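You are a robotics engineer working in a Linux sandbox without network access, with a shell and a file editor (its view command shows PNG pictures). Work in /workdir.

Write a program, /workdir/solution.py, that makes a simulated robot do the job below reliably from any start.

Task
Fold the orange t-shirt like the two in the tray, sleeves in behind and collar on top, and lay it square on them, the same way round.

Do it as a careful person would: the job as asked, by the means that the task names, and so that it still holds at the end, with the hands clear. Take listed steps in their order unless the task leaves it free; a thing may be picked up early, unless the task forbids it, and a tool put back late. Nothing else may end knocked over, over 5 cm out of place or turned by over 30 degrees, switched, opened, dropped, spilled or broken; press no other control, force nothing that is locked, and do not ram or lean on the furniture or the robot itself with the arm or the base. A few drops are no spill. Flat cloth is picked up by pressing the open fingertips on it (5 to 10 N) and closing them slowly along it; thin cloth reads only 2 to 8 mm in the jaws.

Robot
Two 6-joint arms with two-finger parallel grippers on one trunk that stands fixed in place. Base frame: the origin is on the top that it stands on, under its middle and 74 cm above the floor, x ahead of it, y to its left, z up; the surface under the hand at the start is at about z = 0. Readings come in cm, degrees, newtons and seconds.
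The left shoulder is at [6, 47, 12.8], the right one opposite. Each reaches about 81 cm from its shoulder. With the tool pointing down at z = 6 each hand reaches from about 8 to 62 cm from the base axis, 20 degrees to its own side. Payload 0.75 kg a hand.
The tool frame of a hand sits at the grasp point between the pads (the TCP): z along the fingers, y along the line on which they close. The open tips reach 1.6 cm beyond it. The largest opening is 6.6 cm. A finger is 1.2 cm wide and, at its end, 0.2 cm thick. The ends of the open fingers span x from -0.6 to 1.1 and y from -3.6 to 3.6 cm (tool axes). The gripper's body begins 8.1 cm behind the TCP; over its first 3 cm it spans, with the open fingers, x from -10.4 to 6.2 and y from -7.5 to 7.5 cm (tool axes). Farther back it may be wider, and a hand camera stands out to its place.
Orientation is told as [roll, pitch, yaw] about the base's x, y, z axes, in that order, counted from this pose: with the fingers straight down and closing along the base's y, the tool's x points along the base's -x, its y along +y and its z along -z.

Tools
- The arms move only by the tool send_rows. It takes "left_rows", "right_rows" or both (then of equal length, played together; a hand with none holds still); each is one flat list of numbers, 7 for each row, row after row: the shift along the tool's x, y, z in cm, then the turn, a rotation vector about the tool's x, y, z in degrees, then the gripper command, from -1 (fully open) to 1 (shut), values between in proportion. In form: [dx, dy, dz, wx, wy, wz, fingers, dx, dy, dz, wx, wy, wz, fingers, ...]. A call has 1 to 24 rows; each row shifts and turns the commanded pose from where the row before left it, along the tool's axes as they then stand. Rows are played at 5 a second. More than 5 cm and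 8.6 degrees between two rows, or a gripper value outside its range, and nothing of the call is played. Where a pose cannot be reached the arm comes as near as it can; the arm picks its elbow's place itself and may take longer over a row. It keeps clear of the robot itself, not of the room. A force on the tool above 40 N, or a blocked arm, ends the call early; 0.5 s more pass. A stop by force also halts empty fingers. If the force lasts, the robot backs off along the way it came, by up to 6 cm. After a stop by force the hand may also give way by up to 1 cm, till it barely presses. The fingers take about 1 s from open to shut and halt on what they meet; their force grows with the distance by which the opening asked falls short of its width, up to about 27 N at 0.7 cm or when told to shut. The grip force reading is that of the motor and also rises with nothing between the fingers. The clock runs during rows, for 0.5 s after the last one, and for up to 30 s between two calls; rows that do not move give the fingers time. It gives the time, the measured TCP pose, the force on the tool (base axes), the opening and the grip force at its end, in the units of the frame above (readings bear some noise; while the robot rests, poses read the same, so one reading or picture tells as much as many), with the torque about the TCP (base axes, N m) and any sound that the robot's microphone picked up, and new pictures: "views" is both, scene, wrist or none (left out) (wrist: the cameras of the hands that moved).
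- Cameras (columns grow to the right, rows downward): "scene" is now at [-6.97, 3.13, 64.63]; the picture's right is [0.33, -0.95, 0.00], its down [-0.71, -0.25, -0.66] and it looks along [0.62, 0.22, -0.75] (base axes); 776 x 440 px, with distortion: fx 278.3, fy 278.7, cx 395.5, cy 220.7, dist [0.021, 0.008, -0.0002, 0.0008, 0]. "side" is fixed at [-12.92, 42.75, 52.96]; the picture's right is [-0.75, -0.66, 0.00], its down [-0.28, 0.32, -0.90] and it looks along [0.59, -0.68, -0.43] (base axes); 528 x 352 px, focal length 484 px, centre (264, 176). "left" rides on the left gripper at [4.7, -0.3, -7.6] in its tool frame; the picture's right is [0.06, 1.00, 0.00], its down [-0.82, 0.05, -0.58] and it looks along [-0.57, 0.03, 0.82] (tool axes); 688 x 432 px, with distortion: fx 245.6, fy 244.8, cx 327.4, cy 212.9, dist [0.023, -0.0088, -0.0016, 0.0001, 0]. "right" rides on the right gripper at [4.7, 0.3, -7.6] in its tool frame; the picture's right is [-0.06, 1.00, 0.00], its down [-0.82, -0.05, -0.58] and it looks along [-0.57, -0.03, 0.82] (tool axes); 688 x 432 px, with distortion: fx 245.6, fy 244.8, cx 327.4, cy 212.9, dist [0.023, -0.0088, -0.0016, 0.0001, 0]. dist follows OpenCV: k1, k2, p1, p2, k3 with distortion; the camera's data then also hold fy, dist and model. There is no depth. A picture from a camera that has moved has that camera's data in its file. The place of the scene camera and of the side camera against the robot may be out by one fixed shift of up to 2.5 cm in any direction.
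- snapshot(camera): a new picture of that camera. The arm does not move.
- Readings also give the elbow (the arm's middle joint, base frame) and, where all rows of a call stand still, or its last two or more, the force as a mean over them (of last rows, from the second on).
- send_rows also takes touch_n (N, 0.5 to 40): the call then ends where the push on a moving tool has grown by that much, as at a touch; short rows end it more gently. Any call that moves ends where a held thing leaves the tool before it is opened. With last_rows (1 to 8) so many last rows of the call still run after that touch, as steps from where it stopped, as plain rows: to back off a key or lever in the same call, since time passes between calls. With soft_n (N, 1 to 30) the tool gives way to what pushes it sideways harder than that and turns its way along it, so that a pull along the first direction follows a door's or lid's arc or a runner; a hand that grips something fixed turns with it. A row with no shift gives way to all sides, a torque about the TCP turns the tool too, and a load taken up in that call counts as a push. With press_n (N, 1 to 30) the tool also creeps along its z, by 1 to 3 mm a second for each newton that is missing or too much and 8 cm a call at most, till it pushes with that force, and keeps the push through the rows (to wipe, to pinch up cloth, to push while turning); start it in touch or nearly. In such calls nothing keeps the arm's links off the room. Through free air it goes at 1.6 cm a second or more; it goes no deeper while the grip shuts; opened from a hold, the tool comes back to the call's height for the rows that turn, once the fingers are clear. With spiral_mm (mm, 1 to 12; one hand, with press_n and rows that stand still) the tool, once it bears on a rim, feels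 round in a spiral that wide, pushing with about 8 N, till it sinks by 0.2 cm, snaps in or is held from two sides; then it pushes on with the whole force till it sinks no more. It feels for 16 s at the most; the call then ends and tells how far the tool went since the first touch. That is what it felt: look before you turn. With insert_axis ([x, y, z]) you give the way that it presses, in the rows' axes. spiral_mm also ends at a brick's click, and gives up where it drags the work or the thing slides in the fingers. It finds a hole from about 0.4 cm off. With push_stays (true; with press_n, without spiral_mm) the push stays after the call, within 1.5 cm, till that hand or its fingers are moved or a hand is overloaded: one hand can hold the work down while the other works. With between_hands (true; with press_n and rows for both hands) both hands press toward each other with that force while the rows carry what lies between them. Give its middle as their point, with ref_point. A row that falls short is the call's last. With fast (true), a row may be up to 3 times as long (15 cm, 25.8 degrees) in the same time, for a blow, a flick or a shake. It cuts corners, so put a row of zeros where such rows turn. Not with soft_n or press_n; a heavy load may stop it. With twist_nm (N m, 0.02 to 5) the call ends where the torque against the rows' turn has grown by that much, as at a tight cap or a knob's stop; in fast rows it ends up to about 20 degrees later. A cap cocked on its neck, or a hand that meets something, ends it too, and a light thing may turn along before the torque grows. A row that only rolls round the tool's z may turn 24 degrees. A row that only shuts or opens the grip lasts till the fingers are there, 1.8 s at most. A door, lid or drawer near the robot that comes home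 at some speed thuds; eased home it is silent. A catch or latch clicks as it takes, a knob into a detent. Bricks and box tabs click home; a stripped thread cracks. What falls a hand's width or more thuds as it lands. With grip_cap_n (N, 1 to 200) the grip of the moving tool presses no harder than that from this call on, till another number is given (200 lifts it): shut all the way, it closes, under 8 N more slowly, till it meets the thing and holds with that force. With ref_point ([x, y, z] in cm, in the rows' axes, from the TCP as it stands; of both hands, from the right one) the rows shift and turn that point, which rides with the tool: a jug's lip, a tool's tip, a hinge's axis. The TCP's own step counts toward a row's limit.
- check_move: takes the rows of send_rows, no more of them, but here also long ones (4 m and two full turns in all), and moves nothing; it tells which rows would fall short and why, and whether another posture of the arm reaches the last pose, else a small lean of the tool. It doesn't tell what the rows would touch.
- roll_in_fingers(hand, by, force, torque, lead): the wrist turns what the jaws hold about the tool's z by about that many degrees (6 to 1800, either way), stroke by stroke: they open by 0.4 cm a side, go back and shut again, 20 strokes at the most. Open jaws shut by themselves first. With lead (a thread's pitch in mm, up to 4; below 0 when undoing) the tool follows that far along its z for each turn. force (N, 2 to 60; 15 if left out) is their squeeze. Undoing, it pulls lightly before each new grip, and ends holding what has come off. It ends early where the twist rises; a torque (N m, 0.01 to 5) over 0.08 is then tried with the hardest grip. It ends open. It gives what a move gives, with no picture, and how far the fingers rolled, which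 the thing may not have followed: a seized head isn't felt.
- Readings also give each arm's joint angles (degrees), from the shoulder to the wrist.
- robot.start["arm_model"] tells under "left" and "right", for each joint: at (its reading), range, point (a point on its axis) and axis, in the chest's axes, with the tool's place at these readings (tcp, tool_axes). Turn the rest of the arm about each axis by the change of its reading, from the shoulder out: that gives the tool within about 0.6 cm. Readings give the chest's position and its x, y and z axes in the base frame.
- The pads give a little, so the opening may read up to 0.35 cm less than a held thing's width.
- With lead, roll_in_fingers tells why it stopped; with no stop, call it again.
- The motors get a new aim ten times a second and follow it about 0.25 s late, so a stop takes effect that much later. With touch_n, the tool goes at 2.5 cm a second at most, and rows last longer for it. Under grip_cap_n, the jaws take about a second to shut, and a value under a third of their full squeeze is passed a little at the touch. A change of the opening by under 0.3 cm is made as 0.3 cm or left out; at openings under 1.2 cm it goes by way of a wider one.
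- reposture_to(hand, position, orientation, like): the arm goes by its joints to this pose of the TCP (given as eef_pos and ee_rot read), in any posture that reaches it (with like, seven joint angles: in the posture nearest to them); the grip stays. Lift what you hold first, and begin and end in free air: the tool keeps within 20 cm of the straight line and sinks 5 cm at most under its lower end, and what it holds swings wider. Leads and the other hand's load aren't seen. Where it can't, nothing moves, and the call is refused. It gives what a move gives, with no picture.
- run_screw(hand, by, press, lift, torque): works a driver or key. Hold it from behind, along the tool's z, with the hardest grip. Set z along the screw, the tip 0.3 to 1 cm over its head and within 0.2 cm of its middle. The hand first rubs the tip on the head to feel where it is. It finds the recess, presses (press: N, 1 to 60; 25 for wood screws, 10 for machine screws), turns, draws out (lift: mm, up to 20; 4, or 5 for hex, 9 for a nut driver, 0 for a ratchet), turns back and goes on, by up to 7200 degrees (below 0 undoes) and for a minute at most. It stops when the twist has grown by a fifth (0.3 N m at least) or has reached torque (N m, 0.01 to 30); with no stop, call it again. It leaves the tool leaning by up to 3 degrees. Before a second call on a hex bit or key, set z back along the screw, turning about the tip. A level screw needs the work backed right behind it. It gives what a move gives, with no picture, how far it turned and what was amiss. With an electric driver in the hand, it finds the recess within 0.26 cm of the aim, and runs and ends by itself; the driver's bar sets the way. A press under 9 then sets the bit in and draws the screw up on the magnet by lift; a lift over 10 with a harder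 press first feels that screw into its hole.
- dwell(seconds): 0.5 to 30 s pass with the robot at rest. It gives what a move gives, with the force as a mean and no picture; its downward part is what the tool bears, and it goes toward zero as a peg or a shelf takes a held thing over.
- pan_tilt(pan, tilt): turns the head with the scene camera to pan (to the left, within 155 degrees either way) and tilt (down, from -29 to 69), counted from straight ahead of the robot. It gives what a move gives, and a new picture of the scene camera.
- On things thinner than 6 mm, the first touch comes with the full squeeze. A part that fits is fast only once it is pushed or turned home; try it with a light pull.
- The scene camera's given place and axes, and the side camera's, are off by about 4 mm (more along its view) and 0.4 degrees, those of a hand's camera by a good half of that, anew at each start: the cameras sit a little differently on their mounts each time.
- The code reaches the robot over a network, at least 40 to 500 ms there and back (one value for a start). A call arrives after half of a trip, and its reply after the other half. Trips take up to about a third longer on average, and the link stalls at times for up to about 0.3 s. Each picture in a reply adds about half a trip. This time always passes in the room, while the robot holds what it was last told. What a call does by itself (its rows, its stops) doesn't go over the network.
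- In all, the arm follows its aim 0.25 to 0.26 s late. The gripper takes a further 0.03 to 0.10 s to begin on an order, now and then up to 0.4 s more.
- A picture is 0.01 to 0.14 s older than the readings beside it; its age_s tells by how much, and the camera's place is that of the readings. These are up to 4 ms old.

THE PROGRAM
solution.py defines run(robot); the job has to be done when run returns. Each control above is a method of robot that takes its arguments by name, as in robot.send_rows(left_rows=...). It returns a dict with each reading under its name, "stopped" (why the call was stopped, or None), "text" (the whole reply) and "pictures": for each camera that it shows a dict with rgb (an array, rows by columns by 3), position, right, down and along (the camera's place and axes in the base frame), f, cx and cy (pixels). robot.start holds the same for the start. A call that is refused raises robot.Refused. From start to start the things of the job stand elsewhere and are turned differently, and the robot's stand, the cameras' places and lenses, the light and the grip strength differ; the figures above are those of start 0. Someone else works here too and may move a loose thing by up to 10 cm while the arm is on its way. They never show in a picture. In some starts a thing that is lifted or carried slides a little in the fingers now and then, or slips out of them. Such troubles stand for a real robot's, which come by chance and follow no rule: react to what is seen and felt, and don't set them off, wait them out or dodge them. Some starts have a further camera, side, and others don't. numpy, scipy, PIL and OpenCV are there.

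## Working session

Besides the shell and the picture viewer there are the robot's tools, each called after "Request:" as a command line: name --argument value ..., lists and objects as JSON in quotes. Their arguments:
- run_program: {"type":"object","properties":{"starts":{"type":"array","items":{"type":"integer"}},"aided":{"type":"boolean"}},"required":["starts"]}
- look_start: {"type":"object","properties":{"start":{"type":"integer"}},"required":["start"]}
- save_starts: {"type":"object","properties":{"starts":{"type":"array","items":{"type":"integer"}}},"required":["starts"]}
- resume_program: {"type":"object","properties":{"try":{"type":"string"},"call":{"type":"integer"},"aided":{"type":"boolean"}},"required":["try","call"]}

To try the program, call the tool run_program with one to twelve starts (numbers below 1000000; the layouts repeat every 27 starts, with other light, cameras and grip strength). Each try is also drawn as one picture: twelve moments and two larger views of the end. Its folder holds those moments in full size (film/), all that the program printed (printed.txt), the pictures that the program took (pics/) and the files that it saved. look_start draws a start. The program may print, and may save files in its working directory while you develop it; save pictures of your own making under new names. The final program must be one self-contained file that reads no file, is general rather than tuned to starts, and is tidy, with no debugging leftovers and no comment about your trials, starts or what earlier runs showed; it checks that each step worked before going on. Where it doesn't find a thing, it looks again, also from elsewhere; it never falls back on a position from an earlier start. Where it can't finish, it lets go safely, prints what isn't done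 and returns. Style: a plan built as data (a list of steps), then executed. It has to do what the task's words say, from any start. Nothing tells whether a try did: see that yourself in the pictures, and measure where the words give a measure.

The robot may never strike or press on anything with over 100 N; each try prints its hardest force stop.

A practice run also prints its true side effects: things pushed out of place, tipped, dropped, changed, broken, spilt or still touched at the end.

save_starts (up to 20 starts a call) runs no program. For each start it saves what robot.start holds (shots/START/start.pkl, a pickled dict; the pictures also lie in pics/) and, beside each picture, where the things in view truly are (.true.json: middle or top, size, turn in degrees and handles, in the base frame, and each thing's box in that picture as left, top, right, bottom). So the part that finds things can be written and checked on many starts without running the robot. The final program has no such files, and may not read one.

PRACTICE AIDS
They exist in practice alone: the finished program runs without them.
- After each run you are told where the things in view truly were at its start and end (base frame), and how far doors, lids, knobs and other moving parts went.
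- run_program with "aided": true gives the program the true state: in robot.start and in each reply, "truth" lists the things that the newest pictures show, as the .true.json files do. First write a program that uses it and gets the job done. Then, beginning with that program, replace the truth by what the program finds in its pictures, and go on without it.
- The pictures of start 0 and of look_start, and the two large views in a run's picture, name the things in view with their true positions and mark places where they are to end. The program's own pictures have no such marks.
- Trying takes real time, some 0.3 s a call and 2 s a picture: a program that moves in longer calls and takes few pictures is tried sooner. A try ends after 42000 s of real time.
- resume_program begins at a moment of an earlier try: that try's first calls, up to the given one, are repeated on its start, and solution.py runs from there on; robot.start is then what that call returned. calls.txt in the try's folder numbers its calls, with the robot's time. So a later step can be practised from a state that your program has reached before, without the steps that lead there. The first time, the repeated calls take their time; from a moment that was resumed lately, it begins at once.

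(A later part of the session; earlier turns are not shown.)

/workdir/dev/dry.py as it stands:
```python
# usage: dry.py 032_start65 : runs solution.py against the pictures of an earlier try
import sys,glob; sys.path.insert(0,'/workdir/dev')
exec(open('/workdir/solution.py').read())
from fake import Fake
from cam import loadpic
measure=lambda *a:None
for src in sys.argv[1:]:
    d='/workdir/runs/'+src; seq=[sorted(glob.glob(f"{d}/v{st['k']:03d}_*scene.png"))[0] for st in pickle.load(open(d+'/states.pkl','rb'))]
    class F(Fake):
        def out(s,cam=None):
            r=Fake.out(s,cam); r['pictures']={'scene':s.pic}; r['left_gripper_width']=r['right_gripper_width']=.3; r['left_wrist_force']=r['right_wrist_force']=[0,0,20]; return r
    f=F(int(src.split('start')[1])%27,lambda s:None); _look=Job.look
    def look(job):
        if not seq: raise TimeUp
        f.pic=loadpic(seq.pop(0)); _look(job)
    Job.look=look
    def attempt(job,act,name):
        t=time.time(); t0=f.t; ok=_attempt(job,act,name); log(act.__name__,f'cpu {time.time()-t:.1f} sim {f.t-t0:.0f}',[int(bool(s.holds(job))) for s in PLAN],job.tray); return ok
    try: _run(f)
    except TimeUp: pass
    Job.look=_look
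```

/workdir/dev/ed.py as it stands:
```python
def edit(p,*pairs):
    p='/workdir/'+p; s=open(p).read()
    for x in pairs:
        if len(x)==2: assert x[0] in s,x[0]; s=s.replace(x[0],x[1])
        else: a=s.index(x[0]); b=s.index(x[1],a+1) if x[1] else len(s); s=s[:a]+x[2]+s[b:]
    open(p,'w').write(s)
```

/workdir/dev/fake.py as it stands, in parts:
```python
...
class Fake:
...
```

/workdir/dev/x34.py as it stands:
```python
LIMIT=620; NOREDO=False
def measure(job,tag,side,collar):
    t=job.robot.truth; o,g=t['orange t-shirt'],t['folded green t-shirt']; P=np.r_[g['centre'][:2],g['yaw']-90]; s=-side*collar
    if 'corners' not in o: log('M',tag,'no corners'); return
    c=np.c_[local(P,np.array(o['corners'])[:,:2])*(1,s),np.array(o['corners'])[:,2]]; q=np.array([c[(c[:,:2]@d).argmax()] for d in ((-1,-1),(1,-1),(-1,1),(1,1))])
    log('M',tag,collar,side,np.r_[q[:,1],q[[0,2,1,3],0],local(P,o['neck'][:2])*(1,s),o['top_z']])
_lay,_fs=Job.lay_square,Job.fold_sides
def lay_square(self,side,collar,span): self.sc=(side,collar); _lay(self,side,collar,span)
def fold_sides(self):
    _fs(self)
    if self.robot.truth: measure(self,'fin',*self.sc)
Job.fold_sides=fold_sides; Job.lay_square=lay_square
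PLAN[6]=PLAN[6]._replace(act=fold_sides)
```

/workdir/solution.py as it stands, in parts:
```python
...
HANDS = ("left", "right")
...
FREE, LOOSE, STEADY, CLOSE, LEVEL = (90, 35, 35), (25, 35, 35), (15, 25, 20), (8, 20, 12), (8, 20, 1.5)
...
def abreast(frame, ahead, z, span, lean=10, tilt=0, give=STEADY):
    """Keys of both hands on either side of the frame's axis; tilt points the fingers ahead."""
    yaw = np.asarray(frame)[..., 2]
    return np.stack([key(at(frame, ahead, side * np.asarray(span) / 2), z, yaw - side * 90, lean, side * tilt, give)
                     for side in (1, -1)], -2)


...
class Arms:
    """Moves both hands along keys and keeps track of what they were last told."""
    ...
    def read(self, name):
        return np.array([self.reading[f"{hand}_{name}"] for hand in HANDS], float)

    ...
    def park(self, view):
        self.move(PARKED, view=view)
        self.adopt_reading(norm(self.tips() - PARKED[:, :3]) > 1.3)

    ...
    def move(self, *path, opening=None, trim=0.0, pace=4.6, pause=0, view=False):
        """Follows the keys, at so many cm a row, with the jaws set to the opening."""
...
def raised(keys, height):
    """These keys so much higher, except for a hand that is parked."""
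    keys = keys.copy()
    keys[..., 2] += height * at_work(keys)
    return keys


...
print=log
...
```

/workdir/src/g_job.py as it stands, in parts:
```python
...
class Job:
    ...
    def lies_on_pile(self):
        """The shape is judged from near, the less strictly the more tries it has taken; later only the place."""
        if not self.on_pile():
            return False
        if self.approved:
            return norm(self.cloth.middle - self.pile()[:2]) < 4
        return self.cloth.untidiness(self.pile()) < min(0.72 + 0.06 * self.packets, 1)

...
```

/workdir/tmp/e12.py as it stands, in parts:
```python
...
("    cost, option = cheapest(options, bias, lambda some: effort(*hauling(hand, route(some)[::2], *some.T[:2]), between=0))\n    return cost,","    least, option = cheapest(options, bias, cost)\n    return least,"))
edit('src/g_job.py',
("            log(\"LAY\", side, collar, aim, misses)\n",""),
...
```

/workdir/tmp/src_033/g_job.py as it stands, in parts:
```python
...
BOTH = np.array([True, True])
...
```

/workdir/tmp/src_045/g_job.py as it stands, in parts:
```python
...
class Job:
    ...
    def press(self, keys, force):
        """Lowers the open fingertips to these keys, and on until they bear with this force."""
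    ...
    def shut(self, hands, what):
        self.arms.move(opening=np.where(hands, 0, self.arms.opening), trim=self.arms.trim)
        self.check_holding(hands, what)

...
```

View /workdir/tmp/m.png

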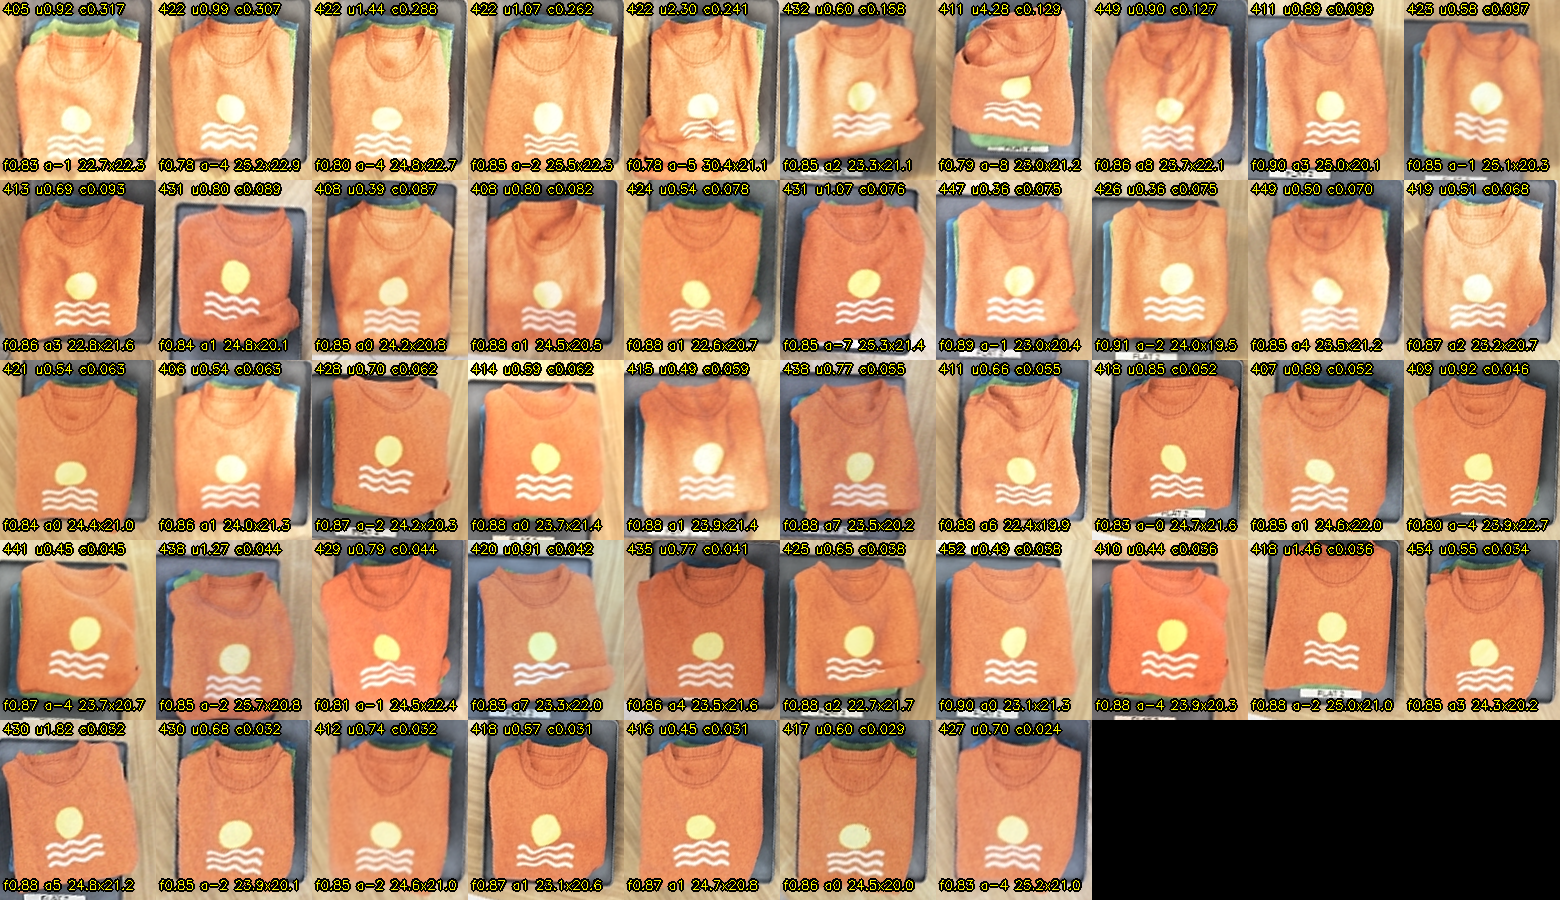

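```bash
cd /workdir && python3 - <<'E'
import sys; sys.path.insert(0,'dev')
from ed import edit
edit('src/g_job.py',("min(0.72 + 0.06 * self.packets, 1)","min(0.68 + 0.06 * self.packets, 1)"))
E
awk 'length>120{print FILENAME": "FNR}' src/*.py; dev/build.sh dev/x34.py; timeout 500 python3 dev/dry.py 043_start147 2>&1 | tail -12
cat src/[a-y]_*.py > solution.py
python3 - <<'E'
import sys; sys.path.insert(0,'/workdir/dev')
exec(open('/workdir/solution.py').read())
from fake import Fake
class F(Fake):
    n=0
    def send_rows(s,**k):
        r=Fake.send_rows(s,**k); r['left_wrist_force']=r['right_wrist_force']=[0,0,12]
        if getattr(s,'on',0):
            s.n+=1; print(np.round([(1-k[h+'_rows'][-1])*3.3 for h in HANDS],2),len(k['left_rows'])//7)
            if s.n==3: r['stopped']='stopped in row 1 (right hand): the held thing left the tool'
        return r
f=F(0,lambda s:None); a=Arms(f); a.park(False)
keys=abreast(np.array([18.9,-14.5,-87.6]),0,0,24.27,10,0,LEVEL)
for force in (9,None):
    f.on=0; a.move(raised(keys,13),raised(keys,3),opening=4); a.press(keys,9); f.on=1; a.shut(BOTH,force); print('--')
import ast,re
src=open('/workdir/solution.py').read(); t=ast.parse(src)
names=[n.name for n in ast.walk(t) if isinstance(n,(ast.FunctionDef,ast.ClassDef))]+[n.id for n in ast.walk(t) if isinstance(n,ast.Name) and isinstance(n.ctx,ast.Store)]+[n.attr for n in ast.walk(t) if isinstance(n,ast.Attribute) and isinstance(n.ctx,ast.Store)]
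print('unused',[n for n in set(names) if len(re.findall(r'\b'+n+r'\b',src))<2])
E
rm -rf tmp/src_054; cp -r src tmp/src_054
```

```text
search cpu 0.8 sim 3 [1, 1, 0, 0, 0, 0, 0, 0] [31.8, 37.3, -2.0]
open_out cpu 1.8 sim 19 [1, 1, 1, 0, 0, 0, 0, 0] [31.9, 37.3, -2.1]
spread cpu 1.6 sim 19 [1, 1, 1, 1, 0, 0, 0, 0] [31.8, 37.3, -2.1]
fold_half cpu 2.7 sim 18 [1, 1, 0, 0, 1, 0, 0, 0] [31.8, 37.3, -2.1]
draw_tray cpu 1.9 sim 18 [1, 0, 0, 0, 1, 1, 0, 0] [30.9, 22.7, 54.4]
fold_sides cpu 2.5 sim 36 [1, 0, 0, 0, 0, 0, 0, 0] [31.0, 22.8, 54.5]
make_room cpu 2.9 sim 14 [1, 1, 0, 0, 0, 0, 0, 0] [33.9, 36.7, -5.4]
[0.  3.5] 1
[0. 3.] 1
[0.  2.5] 1
[0. 2.] 1
[0.  1.5] 1
[0. 1.] 1
[0. 0.] 1
--
[0. 0.] 1
--
unused []
```

Request:
run_program --starts '[457,458,460,461,462,463,464,466,467,469,470,472]' --aided false

```text
start 457: the program ran to its end; ended at 250 s after 96 calls; force stops 0; side effects: none; picture: runs/054_start457/film.png
truly, at the start (base frame, cm): orange t-shirt middle [33.0, 1.2, 3.4], its own corners (two of the hem, then the upper outer ends) [[36.1, 5.2, 0.1], [34.0, -1.2, 0.1], [33.1, -8.2, 0.1], [31.4, 9.0, 0.1]], the middle of its top edge [33.2, -2.1, 6.2], 18% lying open; folded green t-shirt middle [33.1, 45.3, 3.5], turned 91.0 degrees; folded blue t-shirt middle [32.1, 45.0, 1.4], turned 88.0 degrees; ironing tray middle [33.8, 44.8, 0.7], turned 90.0 degrees
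truly, at the end (base frame, cm): orange t-shirt middle [34.1, 44.9, 5.8], its own corners (two of the hem, then the upper outer ends) [[27.3, 44.5, 4.7], [27.4, 48.3, 6.1], [29.8, 40.7, 5.5], [32.9, 48.0, 5.3]], the middle of its top edge [22.2, 42.9, 4.7], 28% lying open; folded green t-shirt middle [33.2, 45.2, 3.5], turned 92.0 degrees; folded blue t-shirt middle [32.2, 44.7, 1.4], turned 90.0 degrees; ironing tray middle [33.9, 44.4, 0.7], turned 92.0 degrees
Setback while trying to put the tray back: a hand has no hold on the tray
Setback while trying to put the tray back: a hand has no hold on the tray
The shirt lies folded on the pile, and the tray is in its place.

start 458: the program ran to its end; ended at 335 s after 161 calls; force stops 0; side effects: wash tray was pushed out of place; picture: runs/054_start458/film.png
truly, at the start (base frame, cm): orange t-shirt middle [15.1, 15.2, 3.4], its own corners (two of the hem, then the upper outer ends) [[11.4, 11.8, 0.1], [14.5, 17.7, 0.1], [16.5, 24.5, 0.1], [15.4, 7.2, 0.1]], the middle of its top edge [15.4, 18.5, 6.2], 18% lying open; folded green t-shirt middle [8.0, -23.8, 3.5], turned -92.0 degrees; folded blue t-shirt middle [9.0, -23.4, 1.4], turned -94.0 degrees; ironing tray middle [7.3, -23.3, 0.7], turned -93.0 degrees
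truly, at the end (base frame, cm): orange t-shirt middle [27.3, 15.2, 1.4], its own corners (two of the hem, then the upper outer ends) [[37.7, 13.6, 0.1], [26.9, 25.7, 1.5], [39.0, 14.7, 0.2], [35.3, 4.4, 0.1]], the middle of its top edge [27.7, 27.9, 0.2], 29% lying open; folded green t-shirt middle [34.0, -37.8, 3.5], turned -78.0 degrees; folded blue t-shirt middle [35.1, -36.6, 1.4], turned -81.0 degrees; ironing tray middle [34.6, -38.2, 0.7], turned -83.0 degrees
rt of its place
Setback while trying to find the shirt and the tray: a hand fell short of its place
Setback while trying to find the shirt and the tray: a hand fell short of its place
Setback while trying to find the shirt and the tray: a hand fell short of its place
Setback while trying to find the shirt and the tray: a hand fell short of its place
Setback while trying to find the shirt and the tray: a hand fell short of its place
Setback while trying to put the tray back: a hand fell short of its place
Setback while trying to put the tray back: a hand fell short of its place
Setback while trying to put the tray back: a hand fell short of its place
Setback while trying to put the tray back: a hand fell short of its place
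Setback while trying to put the tray back: a hand fell short of its place
Setback while trying to put the tray back: a hand fell short of its place
Setback while trying to put the tray back: a hand fell short of its place
Setback while trying to put the tray back: a hand fell short of its place
Setback while trying to put the tray back: a hand fell short of its place
Setback while trying to put the tray back: a hand fell short of its place
Setback while trying to put the tray back: a hand fell short of its place
Setback while trying to put the tray back: a hand fell short of its place
Setback while trying to put the tray back: a hand fell short of its place
Setback while trying to put the tray back: a hand fell short of its place
Setback while trying to put the tray back: a hand fell short of its place
Setback while trying to put the tray back: a hand fell short of its place
Setback while trying to put the tray back: a hand fell short of its place
Setback while trying to put the tray back: a hand fell short of its place
Setback while trying to put the tray back: a hand fell short of its place
Setback while trying to put the tray back: a hand fell short of its place
Setback while trying to put the tray back: a hand fell short of its place
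Setback while trying to put the tray back: a hand fell short of its place
Setback while trying to put the tray back: a hand fell short of its place
Setback while trying to put the tray back: a hand fell short of its place
Not done: find the shirt and the tray; have the middle of the table free; open the shirt out until its hem shows; spread the shirt, front up; fold its lower half behind; draw the tray within reach of both hands; fold the sleeves in behind and lay the shirt on the pile; put the tray back

start 460: the program ran to its end; ended at 195 s after 71 calls; force stops 0; side effects: none; picture: runs/054_start460/film.png
truly, at the start (base frame, cm): orange t-shirt middle [26.5, -2.3, 3.4], its own corners (two of the hem, then the upper outer ends) [[27.7, 2.6, 0.1], [28.3, -4.1, 0.1], [30.4, -10.9, 0.1], [21.9, 4.2, 0.1]], the middle of its top edge [28.0, -5.2, 6.2], 18% lying open; folded green t-shirt middle [33.9, 35.4, 3.5], turned 93.0 degrees; folded blue t-shirt middle [32.7, 34.4, 1.4], turned 90.0 degrees; ironing tray middle [34.6, 34.9, 0.7], turned 92.0 degrees
truly, at the end (base frame, cm): orange t-shirt middle [34.6, 35.0, 5.7], its own corners (two of the hem, then the upper outer ends) [[25.4, 30.9, 5.4], [26.8, 37.5, 4.9], [34.4, 32.6, 4.6], [30.9, 37.7, 5.5]], the middle of its top edge [23.5, 33.2, 4.8], 29% lying open; folded green t-shirt middle [34.0, 34.5, 3.5], turned 95.0 degrees; folded blue t-shirt middle [32.8, 33.4, 1.4], turned 93.0 degrees; ironing tray middle [34.6, 34.0, 0.7], turned 94.0 degrees
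The shirt lies folded on the pile, and the tray is in its place.

start 461: the program ran to its end; ended at 857 s after 333 calls; force stops 0; side effects: none; picture: runs/054_start461/film.png
truly, at the start (base frame, cm): orange t-shirt middle [35.4, -10.6, 3.4], its own corners (two of the hem, then the upper outer ends) [[38.4, -6.6, 0.1], [36.5, -13.0, 0.1], [35.9, -20.0, 0.1], [33.5, -2.9, 0.1]], the middle of its top edge [35.8, -13.9, 6.2], 18% lying open; folded green t-shirt middle [35.9, 30.4, 3.5], turned 90.0 degrees; folded blue t-shirt middle [34.9, 30.5, 1.4], turned 88.0 degrees; ironing tray middle [36.6, 29.9, 0.7], turned 89.0 degrees
truly, at the end (base frame, cm): orange t-shirt middle [36.3, 28.3, 5.8], its own corners (two of the hem, then the upper outer ends) [[28.1, 22.6, 4.7], [28.3, 29.9, 5.1], [36.3, 25.0, 5.0], [31.2, 29.1, 6.3]], the middle of its top edge [24.9, 27.7, 4.7], 29% lying open; folded green t-shirt middle [35.5, 28.3, 3.5], turned 98.0 degrees; folded blue t-shirt middle [34.6, 27.8, 1.4], turned 95.0 degrees; ironing tray middle [36.1, 27.9, 0.7], turned 97.0 degrees
The shirt lies folded on the pile, and the tray is in its place.

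start 462: the program ran to its end; ended at 493 s after 222 calls; force stops 0; side effects: wash tray was pushed out of place; wash tee is still touched; picture: runs/054_start462/film.png
truly, at the start (base frame, cm): orange t-shirt middle [7.7, -22.7, 3.4], its own corners (two of the hem, then the upper outer ends) [[11.5, -19.4, 0.1], [8.3, -25.2, 0.1], [6.1, -32.0, 0.1], [7.5, -14.8, 0.1]], the middle of its top edge [7.4, -26.0, 6.2], 18% lying open
truly, at the end (base frame, cm): orange t-shirt middle [15.4, -26.4, 1.5], its own corners (two of the hem, then the upper outer ends) [[24.4, -16.3, 0.2], [11.6, -10.3, 0.2], [-2.9, -21.6, 0.6], [21.9, -27.6, 3.8]], the middle of its top edge [12.5, -36.2, 1.2], 39% lying open; folded green t-shirt middle [9.9, 15.1, 3.5], turned 58.0 degrees; folded blue t-shirt middle [8.5, 15.2, 1.4], turned 56.0 degrees; ironing tray middle [10.3, 14.4, 0.7], turned 57.0 degrees
rt of its place
Setback while trying to find the shirt and the tray: a hand fell short of its place
Setback while trying to find the shirt and the tray: a hand fell short of its place
Setback while trying to find the shirt and the tray: a hand fell short of its place
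Setback while trying to find the shirt and the tray: a hand fell short of its place
Setback while trying to find the shirt and the tray: a hand fell short of its place
Setback while trying to put the tray back: a hand fell short of its place
Setback while trying to put the tray back: a hand fell short of its place
Setback while trying to put the tray back: a hand fell short of its place
Setback while trying to put the tray back: a hand fell short of its place
Setback while trying to put the tray back: a hand fell short of its place
Setback while trying to put the tray back: a hand fell short of its place
Setback while trying to put the tray back: a hand fell short of its place
Setback while trying to put the tray back: a hand fell short of its place
Setback while trying to put the tray back: a hand fell short of its place
Setback while trying to put the tray back: a hand fell short of its place
Setback while trying to put the tray back: a hand fell short of its place
Setback while trying to put the tray back: a hand fell short of its place
Setback while trying to put the tray back: a hand fell short of its place
Setback while trying to put the tray back: a hand fell short of its place
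Setback while trying to put the tray back: a hand fell short of its place
Setback while trying to put the tray back: a hand fell short of its place
Setback while trying to put the tray back: a hand fell short of its place
Setback while trying to put the tray back: a hand fell short of its place
Setback while trying to put the tray back: a hand fell short of its place
Setback while trying to put the tray back: a hand fell short of its place
Setback while trying to put the tray back: a hand fell short of its place
Setback while trying to put the tray back: a hand fell short of its place
Setback while trying to put the tray back: a hand fell short of its place
Setback while trying to put the tray back: a hand fell short of its place
Not done: find the shirt and the tray; have the middle of the table free; open the shirt out until its hem shows; spread the shirt, front up; fold its lower half behind; draw the tray within reach of both hands; fold the sleeves in behind and lay the shirt on the pile; put the tray back

start 463: the program ran to its end; ended at 161 s after 65 calls; force stops 0; side effects: none; picture: runs/054_start463/film.png
truly, at the start (base frame, cm): orange t-shirt middle [32.2, 1.9, 3.4], its own corners (two of the hem, then the upper outer ends) [[34.0, 6.6, 0.1], [33.9, -0.1, 0.1], [35.1, -7.1, 0.1], [28.4, 8.9, 0.1]], the middle of its top edge [33.4, -1.2, 6.2], 18% lying open; folded green t-shirt middle [33.0, 36.9, 3.5], turned 100.0 degrees; folded blue t-shirt middle [31.9, 35.8, 1.4], turned 98.0 degrees; ironing tray middle [33.7, 36.6, 0.7], turned 99.0 degrees
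truly, at the end (base frame, cm): orange t-shirt middle [34.5, 36.5, 5.8], its own corners (two of the hem, then the upper outer ends) [[26.1, 33.3, 4.7], [27.6, 37.2, 5.3], [35.4, 34.9, 4.7], [30.9, 38.6, 5.6]], the middle of its top edge [22.9, 35.4, 4.7], 28% lying open; folded green t-shirt middle [33.5, 36.3, 3.5], turned 103.0 degrees; folded blue t-shirt middle [32.5, 35.0, 1.4], turned 101.0 degrees; ironing tray middle [34.2, 35.9, 0.7], turned 101.0 degrees
The shirt lies folded on the pile, and the tray is in its place.

start 464: the program ran to its end; ended at 190 s after 69 calls; force stops 0; side effects: none; picture: runs/054_start464/film.png
truly, at the start (base frame, cm): orange t-shirt middle [38.2, 10.7, 3.4], its own corners (two of the hem, then the upper outer ends) [[40.7, 15.0, 0.1], [39.6, 8.5, 0.1], [39.7, 1.3, 0.1], [35.5, 18.1, 0.1]], the middle of its top edge [38.9, 7.4, 6.2], 18% lying open; folded green t-shirt middle [39.9, 44.2, 3.5], turned 90.0 degrees; folded blue t-shirt middle [38.9, 44.3, 1.4], turned 87.0 degrees; ironing tray middle [40.6, 43.8, 0.7], turned 89.0 degrees
truly, at the end (base frame, cm): orange t-shirt middle [41.3, 44.3, 5.6], its own corners (two of the hem, then the upper outer ends) [[32.9, 44.5, 5.5], [33.1, 47.3, 4.7], [41.4, 40.1, 4.7], [38.7, 47.8, 6.0]], the middle of its top edge [29.6, 44.7, 4.7], 29% lying open; folded green t-shirt middle [40.0, 44.2, 3.5], turned 89.0 degrees; folded blue t-shirt middle [39.0, 44.4, 1.4], turned 86.0 degrees; ironing tray middle [40.6, 43.7, 0.7], turned 88.0 degrees
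The shirt lies folded on the pile, and the tray is in its place.

start 466: the program ran to its end; ended at 191 s after 70 calls; force stops 0; side effects: none; picture: runs/054_start466/film.png
truly, at the start (base frame, cm): orange t-shirt middle [31.3, 2.3, 3.4], its own corners (two of the hem, then the upper outer ends) [[33.1, 7.0, 0.1], [33.0, 0.4, 0.1], [34.3, -6.6, 0.1], [27.5, 9.3, 0.1]], the middle of its top edge [32.6, -0.8, 6.2], 18% lying open; folded green t-shirt middle [36.1, 44.7, 3.5], turned 100.0 degrees; folded blue t-shirt middle [35.0, 43.5, 1.4], turned 97.0 degrees; ironing tray middle [36.8, 44.4, 0.7], turned 98.0 degrees
truly, at the end (base frame, cm): orange t-shirt middle [37.1, 44.5, 5.9], its own corners (two of the hem, then the upper outer ends) [[26.7, 39.0, 5.1], [32.0, 43.6, 4.7], [37.9, 40.2, 5.2], [34.3, 46.8, 5.8]], the middle of its top edge [26.1, 42.7, 5.3], 27% lying open; folded green t-shirt middle [35.6, 44.7, 3.5], turned 101.0 degrees; folded blue t-shirt middle [34.5, 43.4, 1.4], turned 98.0 degrees; ironing tray middle [36.2, 44.3, 0.7], turned 100.0 degrees
The shirt lies folded on the pile, and the tray is in its place.

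start 467: the program ran to its end; ended at 172 s after 65 calls; force stops 0; side effects: none; picture: runs/054_start467/film.png
truly, at the start (base frame, cm): orange t-shirt middle [26.8, -15.5, 3.4], its own corners (two of the hem, then the upper outer ends) [[28.5, -10.7, 0.1], [28.6, -17.4, 0.1], [30.0, -24.4, 0.1], [22.8, -8.6, 0.1]], the middle of its top edge [28.2, -18.5, 6.2], 18% lying open; folded green t-shirt middle [35.6, 29.1, 3.5], turned 109.0 degrees; folded blue t-shirt middle [34.7, 28.3, 1.4], turned 106.0 degrees; ironing tray middle [36.4, 28.8, 0.7], turned 107.0 degrees
truly, at the end (base frame, cm): orange t-shirt middle [36.0, 29.4, 5.8], its own corners (two of the hem, then the upper outer ends) [[28.2, 25.3, 5.3], [26.9, 28.3, 4.7], [36.0, 26.6, 4.7], [34.1, 31.3, 5.6]], the middle of its top edge [25.4, 25.7, 4.7], 28% lying open; folded green t-shirt middle [35.3, 29.0, 3.5], turned 108.0 degrees; folded blue t-shirt middle [34.5, 28.2, 1.4], turned 106.0 degrees; ironing tray middle [36.0, 28.7, 0.7], turned 107.0 degrees
The shirt lies folded on the pile, and the tray is in its place.

start 469: the program ran to its end; ended at 295 s after 113 calls; force stops 0; side effects: none; picture: runs/054_start469/film.png
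truly, at the start (base frame, cm): orange t-shirt middle [28.3, -14.4, 3.4], its own corners (two of the hem, then the upper outer ends) [[31.8, -10.8, 0.1], [29.1, -16.9, 0.1], [27.5, -23.8, 0.1], [27.5, -6.5, 0.1]], the middle of its top edge [28.2, -17.7, 6.2], 18% lying open; folded green t-shirt middle [31.0, 26.5, 3.5], turned 76.0 degrees; folded blue t-shirt middle [30.0, 26.4, 1.4], turned 73.0 degrees; ironing tray middle [31.5, 25.8, 0.7], turned 75.0 degrees
truly, at the end (base frame, cm): orange t-shirt middle [33.0, 26.7, 5.8], its own corners (two of the hem, then the upper outer ends) [[26.1, 24.1, 5.2], [26.2, 30.4, 4.8], [29.6, 24.6, 5.2], [32.0, 28.3, 5.6]], the middle of its top edge [21.9, 28.7, 4.7], 29% lying open; folded green t-shirt middle [31.7, 26.9, 3.5], turned 72.0 degrees; folded blue t-shirt middle [30.8, 26.7, 1.4], turned 70.0 degrees; ironing tray middle [32.1, 26.3, 0.7], turned 71.0 degrees
The shirt lies folded on the pile, and the tray is in its place.

start 470: the program ran to its end; ended at 192 s after 75 calls; force stops 0; side effects: none; picture: runs/054_start470/film.png
truly, at the start (base frame, cm): orange t-shirt middle [36.3, 11.9, 3.4], its own corners (two of the hem, then the upper outer ends) [[39.7, 15.7, 0.1], [37.3, 9.5, 0.1], [36.1, 2.5, 0.1], [35.1, 19.8, 0.1]], the middle of its top edge [36.5, 8.6, 6.2], 18% lying open; folded green t-shirt middle [34.4, 44.5, 3.5], turned 102.0 degrees; folded blue t-shirt middle [33.3, 43.6, 1.4], turned 99.0 degrees; ironing tray middle [35.2, 44.2, 0.7], turned 101.0 degrees
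truly, at the end (base frame, cm): orange t-shirt middle [35.9, 43.3, 5.7], its own corners (two of the hem, then the upper outer ends) [[28.9, 37.5, 5.7], [27.0, 42.9, 4.9], [33.2, 38.9, 4.6], [33.9, 45.5, 6.2]], the middle of its top edge [25.1, 40.1, 4.7], 29% lying open; folded green t-shirt middle [34.6, 43.1, 3.5], turned 105.0 degrees; folded blue t-shirt middle [33.6, 41.9, 1.4], turned 102.0 degrees; ironing tray middle [35.3, 42.8, 0.7], turned 103.0 degrees
The shirt lies folded on the pile, and the tray is in its place.

start 472: the program ran to its end; ended at 607 s after 213 calls; force stops 0; side effects: none; picture: runs/054_start472/film.png
truly, at the start (base frame, cm): orange t-shirt middle [37.4, -10.7, 3.4], its own corners (two of the hem, then the upper outer ends) [[33.8, -7.2, 0.1], [39.9, -9.9, 0.1], [46.8, -11.6, 0.1], [29.5, -11.4, 0.1]], the middle of its top edge [40.7, -10.8, 6.2], 18% lying open; folded green t-shirt middle [13.1, 22.6, 3.5], turned 136.0 degrees; folded blue t-shirt middle [12.7, 21.5, 1.4], turned 134.0 degrees; ironing tray middle [14.0, 22.7, 0.7], turned 135.0 degrees
truly, at the end (base frame, cm): orange t-shirt middle [13.7, 22.5, 5.7], its own corners (two of the hem, then the upper outer ends) [[9.8, 13.3, 4.7], [6.9, 17.4, 4.7], [13.7, 19.0, 5.2], [8.9, 23.3, 5.7]], the middle of its top edge [5.7, 15.2, 5.6], 28% lying open; folded green t-shirt middle [13.6, 21.8, 3.5], turned 136.0 degrees; folded blue t-shirt middle [13.2, 20.8, 1.4], turned 133.0 degrees; ironing tray middle [14.4, 22.0, 0.7], turned 135.0 degrees
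Setback while trying to open the shirt out until its hem shows: a hand has no hold on the shirt
Setback while trying to spread the shirt, front up: stopped in row 17 (left hand): the held thing left the tool; the commanded pose is now the measured one
The shirt lies folded on the pile, and the tray is in its place.
```

```bash
cd /workdir; for s in 458 462; do uniq -c runs/054_start$s/printed.txt | cut -c1-220; ls runs/054_start$s/pics | grep png | tr '\n' ' ' | sed 's/_scene.png//g'; echo; tail -100 runs/054_start$s/calls.txt | awk '{printf "%s:%s ",$1,$2}'; echo; done
```

```text
      1 Setback while trying to draw the tray within reach of both hands: a hand fell short of its place
      1 Setback while trying to open the shirt out until its hem shows: a hand has no hold on the shirt
      2 Setback while trying to open the shirt out until its hem shows: a hand fell short of its place
     15 Setback while trying to find the shirt and the tray: a hand fell short of its place
     24 Setback while trying to put the tray back: a hand fell short of its place
      1 Not done: find the shirt and the tray; have the middle of the table free; open the shirt out until its hem shows; spread the shirt, front up; fold its lower half behind; draw the tray within reach of both hands; 
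000_left.png 000_right.png 000 000_side.png 002 003 015 016 026 027 037 038 049 050 059 060 070 071 083 089 095 105 106 114 115 126 127 139 142 143 144 145 146 147 148 149 150 151 152 153 154 155 156 157 158 159 160 161 162 163 164 165 166 167 168 169 170 171 172 173 174 175 176 177 178 179 180 181 
62:164.6 63:166.8 64:169.3 65:173.0 66:175.6 67:178.8 68:179.6 69:182.8 70:185.5 71:188.2 72:191.2 73:192.0 74:195.3 75:198.0 76:200.7 77:203.6 78:204.4 79:206.3 80:207.9 81:210.7 82:211.7 83:214.0 84:215.0 85:216.7 86:217.8 87:220.8 88:225.1 89:226.6 90:227.4 91:228.2 92:229.4 93:232.7 94:233.9 95:235.1 96:237.2 97:240.7 98:242.0 99:242.8 100:243.6 101:244.4 102:250.0 103:253.8 104:258.1 105:259.6 106:260.8 107:265.1 108:269.6 109:271.0 110:273.0 111:274.3 112:275.6 113:276.9 114:278.1 115:279.3 116:284.9 117:286.1 118:287.3 119:288.2 120:289.1 121:290.3 122:292.8 123:293.7 124:294.6 125:295.5 126:296.4 127:297.4 128:298.2 129:299.1 130:300.1 131:301.0 132:301.9 133:302.8 134:303.7 135:304.6 136:305.6 137:306.4 138:308.1 139:309.0 140:309.9 141:311.9 142:312.8 143:313.9 144:315.5 145:316.5 146:317.4 147:319.0 148:320.1 149:321.0 150:322.7 151:323.6 152:324.5 153:326.2 154:327.3 155:328.2 156:329.9 157:330.8 158:331.7 159:333.3 160:334.2 161:335.1 
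      1 Setback while trying to open the shirt out until its hem shows: a hand has no hold on the shirt
      4 Setback while trying to open the shirt out until its hem shows: a hand fell short of its place
     15 Setback while trying to find the shirt and the tray: a hand fell short of its place
     24 Setback while trying to put the tray back: a hand fell short of its place
      1 Not done: find the shirt and the tray; have the middle of the table free; open the shirt out until its hem shows; spread the shirt, front up; fold its lower half behind; draw the tray within reach of both hands; 
000_left.png 000_right.png 000 000_side.png 002 003 014 015 038 039 045 046 062 063 072 073 083 084 103 104 113 114 122 123 141 142 150 151 161 162 172 173 186 191 196 201 206 211 212 213 214 215 216 217 227 232 235 236 237 238 239 240 243 244 245 246 
123:313.4 124:315.9 125:321.1 126:326.5 127:327.8 128:329.3 129:331.9 130:336.0 131:337.7 132:338.6 133:339.6 134:345.3 135:349.3 136:354.0 137:355.4 138:357.0 139:360.9 140:365.2 141:366.9 142:367.8 143:373.6 144:377.4 145:381.1 146:384.5 147:386.3 148:387.7 149:390.8 150:395.5 151:397.1 152:398.1 153:399.0 154:400.5 155:404.4 156:407.9 157:411.0 158:413.2 159:414.4 160:415.3 161:416.5 162:417.5 163:418.6 164:419.6 165:420.6 166:421.6 167:422.5 168:423.6 169:424.6 170:425.6 171:426.6 172:427.7 173:428.8 174:429.7 175:430.7 176:431.7 177:432.9 178:434.0 179:435.0 180:435.9 181:436.9 182:437.9 183:439.0 184:440.0 185:440.9 186:441.9 187:443.8 188:445.0 189:446.1 190:447.5 191:448.6 192:449.7 193:453.2 194:454.6 195:455.6 196:456.6 197:458.1 198:460.8 199:463.2 200:464.4 201:465.3 202:466.5 203:468.3 204:469.3 205:470.5 206:471.4 207:472.6 208:474.0 209:475.1 210:476.5 211:477.6 212:478.8 213:480.2 214:481.3 215:482.5 216:484.7 217:485.8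 218:487.0 219:488.6 220:490.1 221:491.2 222:492.4 
```

View /workdir/runs/054_start458/film.png

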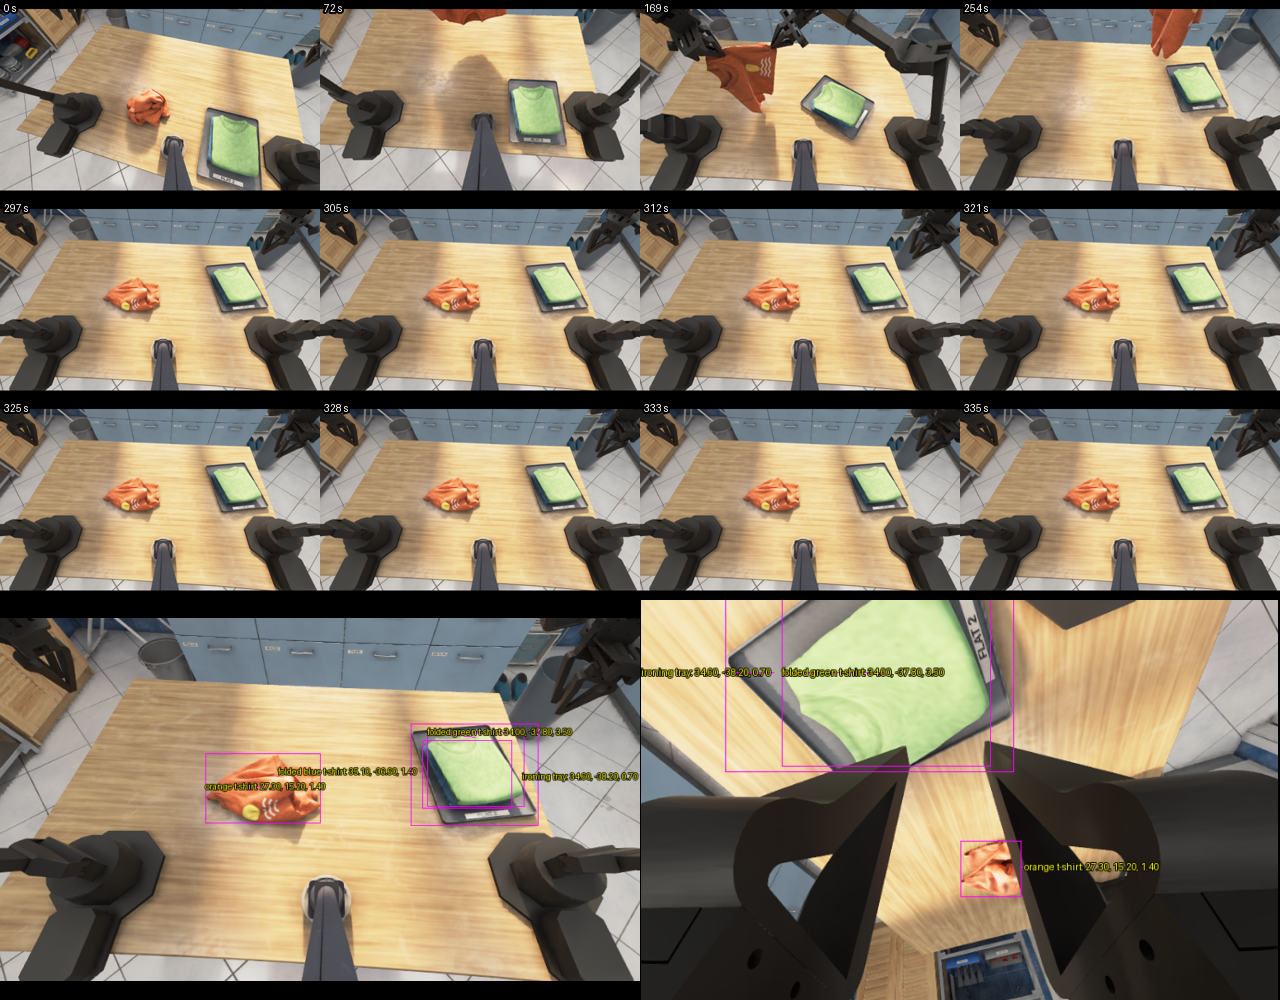

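View /workdir/runs/054_start462/film.png

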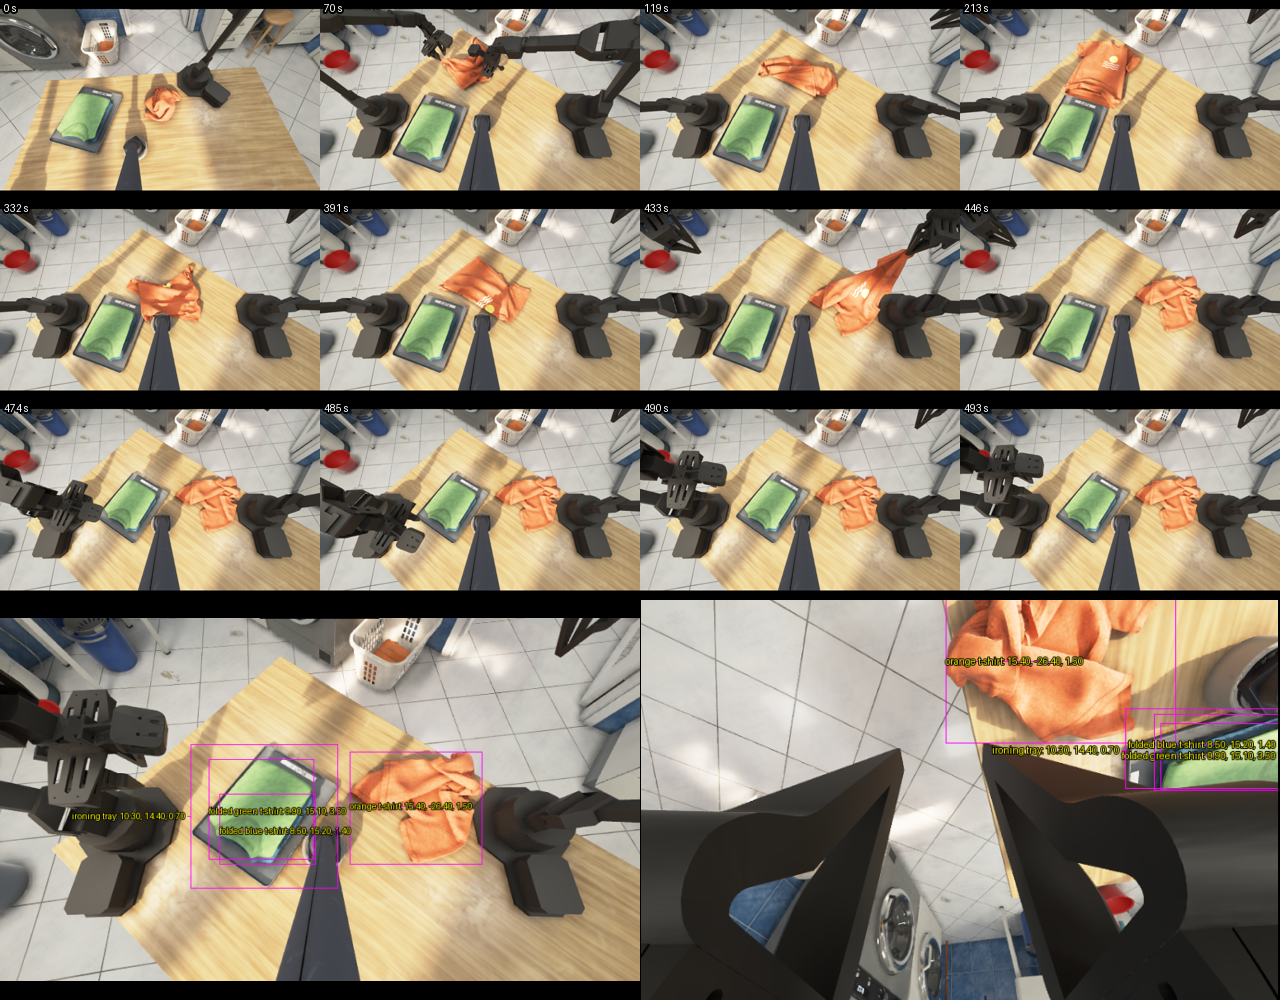

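```bash
cd /workdir && cat dev/fake.py; grep -l reposture dev/*.py tmp/*.py runs/*/solution.py 2>/dev/null | head; python3 - <<'E'
import pickle,glob
s=pickle.load(open(sorted(glob.glob('shots/*/start.pkl'))[0],'rb'))
m=s['arm_model']['right']
print(m if not isinstance(m,dict) else {k:v for k,v in m.items()})
E
grep -h "short by" runs/0[34]*/log.txt | sed 's/.*!!//' | cut -c1-260 | sed 's/[0-9.]\+/N/g' | sort | uniq -c | sort -rn | head
```

```text
# kinematic stand-in used only to catch programming errors before a real run
import numpy as np, pickle, json, sys, os
from scipy.spatial.transform import Rotation as Rot
R0=np.diag([-1.,1,-1])
class Fake:
    class Refused(Exception): pass
    def __init__(s,i,script):
        s.start=pickle.load(open(f'/workdir/shots/{i}/start.pkl','rb')); s.truth=json.load(open(f'/workdir/shots/{i}/pics/000_scene.true.json'))['things']
        s.start['truth']=s.truth; s.t=0; s.script=script; s.n=0
        s.p={h:(np.array(s.start[h+'_eef_pos']),Rot.from_euler('xyz',s.start[h+'_ee_rot'],degrees=True).as_matrix()@R0) for h in('left','right')}
    def out(s,cam=None):
        s.n+=1; s.t+=0.8; r=dict(s.start); r['pictures']={cam:s.start['pictures'][cam]} if cam else {}; r['time_s']=round(s.t,1)
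        for h,(p,R) in s.p.items(): r[h+'_eef_pos']=list(p); r[h+'_ee_rot']=list(np.round(Rot.from_matrix(R@R0).as_euler('xyz',degrees=True),1))
        s.script(s); return r
    def send_rows(s,**k):
        for h in s.p:
            if h+'_rows' in k:
                rows=np.reshape(k[h+'_rows'],(-1,7)); assert len(rows)<=24; n=len(rows)
                for x in rows:
                    p,R=s.p[h]; assert np.linalg.norm(x[:3])<=5 and np.linalg.norm(x[3:6])<=8.6,x
                    s.p[h]=(p+R@x[:3],R@Rot.from_rotvec(x[3:6],degrees=True).as_matrix())
        s.t+=n*0.2; return s.out()
    def snapshot(s,camera): return s.out(camera)
    def pan_tilt(s,pan,tilt): return s.out('scene')
{'at': [50.32, 8.21, 0.0, 76.91, 0.03, 95.68, 50.26], 'range': [[-175.0, 175.0], [-104.0, 70.0], [0.0, 0.0], [2.0, 178.0], [-175.0, 175.0], [-105.0, 126.0], [-175.0, 175.0]], 'point': [[6.0, -47.0, -4.8], [6.0, -47.0, 0.0], [6.0, -47.0, 0.0], [12.5, -39.17, 28.85], [25.22, -23.83, 30.55], [31.58, -16.16, 31.4], [31.49, -16.27, 20.93]], 'axis': [[0.0, 0.0, 1.0], [-0.7696, 0.6385, 0.0], [0.0, 0.0, 0.0], [-0.7696, 0.6385, 0.0], [0.6362, 0.7668, 0.0851], [-0.7696, 0.6385, 0.0005], [-0.0093, -0.0105, -0.9999]], 'slides': [False, False, False, False, False, False, False], 'tcp': [31.41, -16.37, 11.43], 'tool_axes': [[-1.0, -0.0002, 0.0085], [-0.0003, 0.9999, -0.0105], [-0.0085, -0.0105, -0.9999]]}
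     62  None right hand out of reach, approached as far as the arm can: row N (row N: the arm would meet the robot's body; short by N cm and N degrees)
      6  None right hand out of reach, approached as far as the arm can: row N (row N: the arm is stretched; short by N cm and N degrees)
      5  None left hand out of reach, approached as far as the arm can: row N (row N: the arm would meet the robot's body; short by N cm and N degrees)
      4  None left hand out of reach, approached as far as the arm can: row N (row N: the arm can't take that pose from this posture; short by N cm and N degrees)
      2  None left hand out of reach, approached as far as the arm can: row N (row N: the arm is stretched; short by N cm and N degrees)
      1 right hand out of reach, approached as far as the arm can: row N (row N: the arm is stretched; short by N cm and N
      1  stopped in row N (right hand): the force on the tool passed its limit at N N (the readings are from after the stop) (hand on the other arm); the commanded pose is now the measured one left hand out of reach, approached as far as the arm can: row N (row N:
      1  stopped in row N (right hand): the arm was blocked (arm near the robot's body); the commanded pose is now the measured one right hand out of reach, approached as far as the arm can: row N (row N: the arm would meet the robot's body; short by N cm and N de
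      1  stopped in row N (right hand): the arm was blocked (arm near the robot's body); the commanded pose is now the measured one right hand out of reach, approached as far as the arm can: row N (row N: the arm would meet the robot's body; short by N cm and N
      1  None right hand out of reach, approached as far as the arm can: row N (row N: joint N at its end (N is at the shoulder); short by N cm and N degrees)
```

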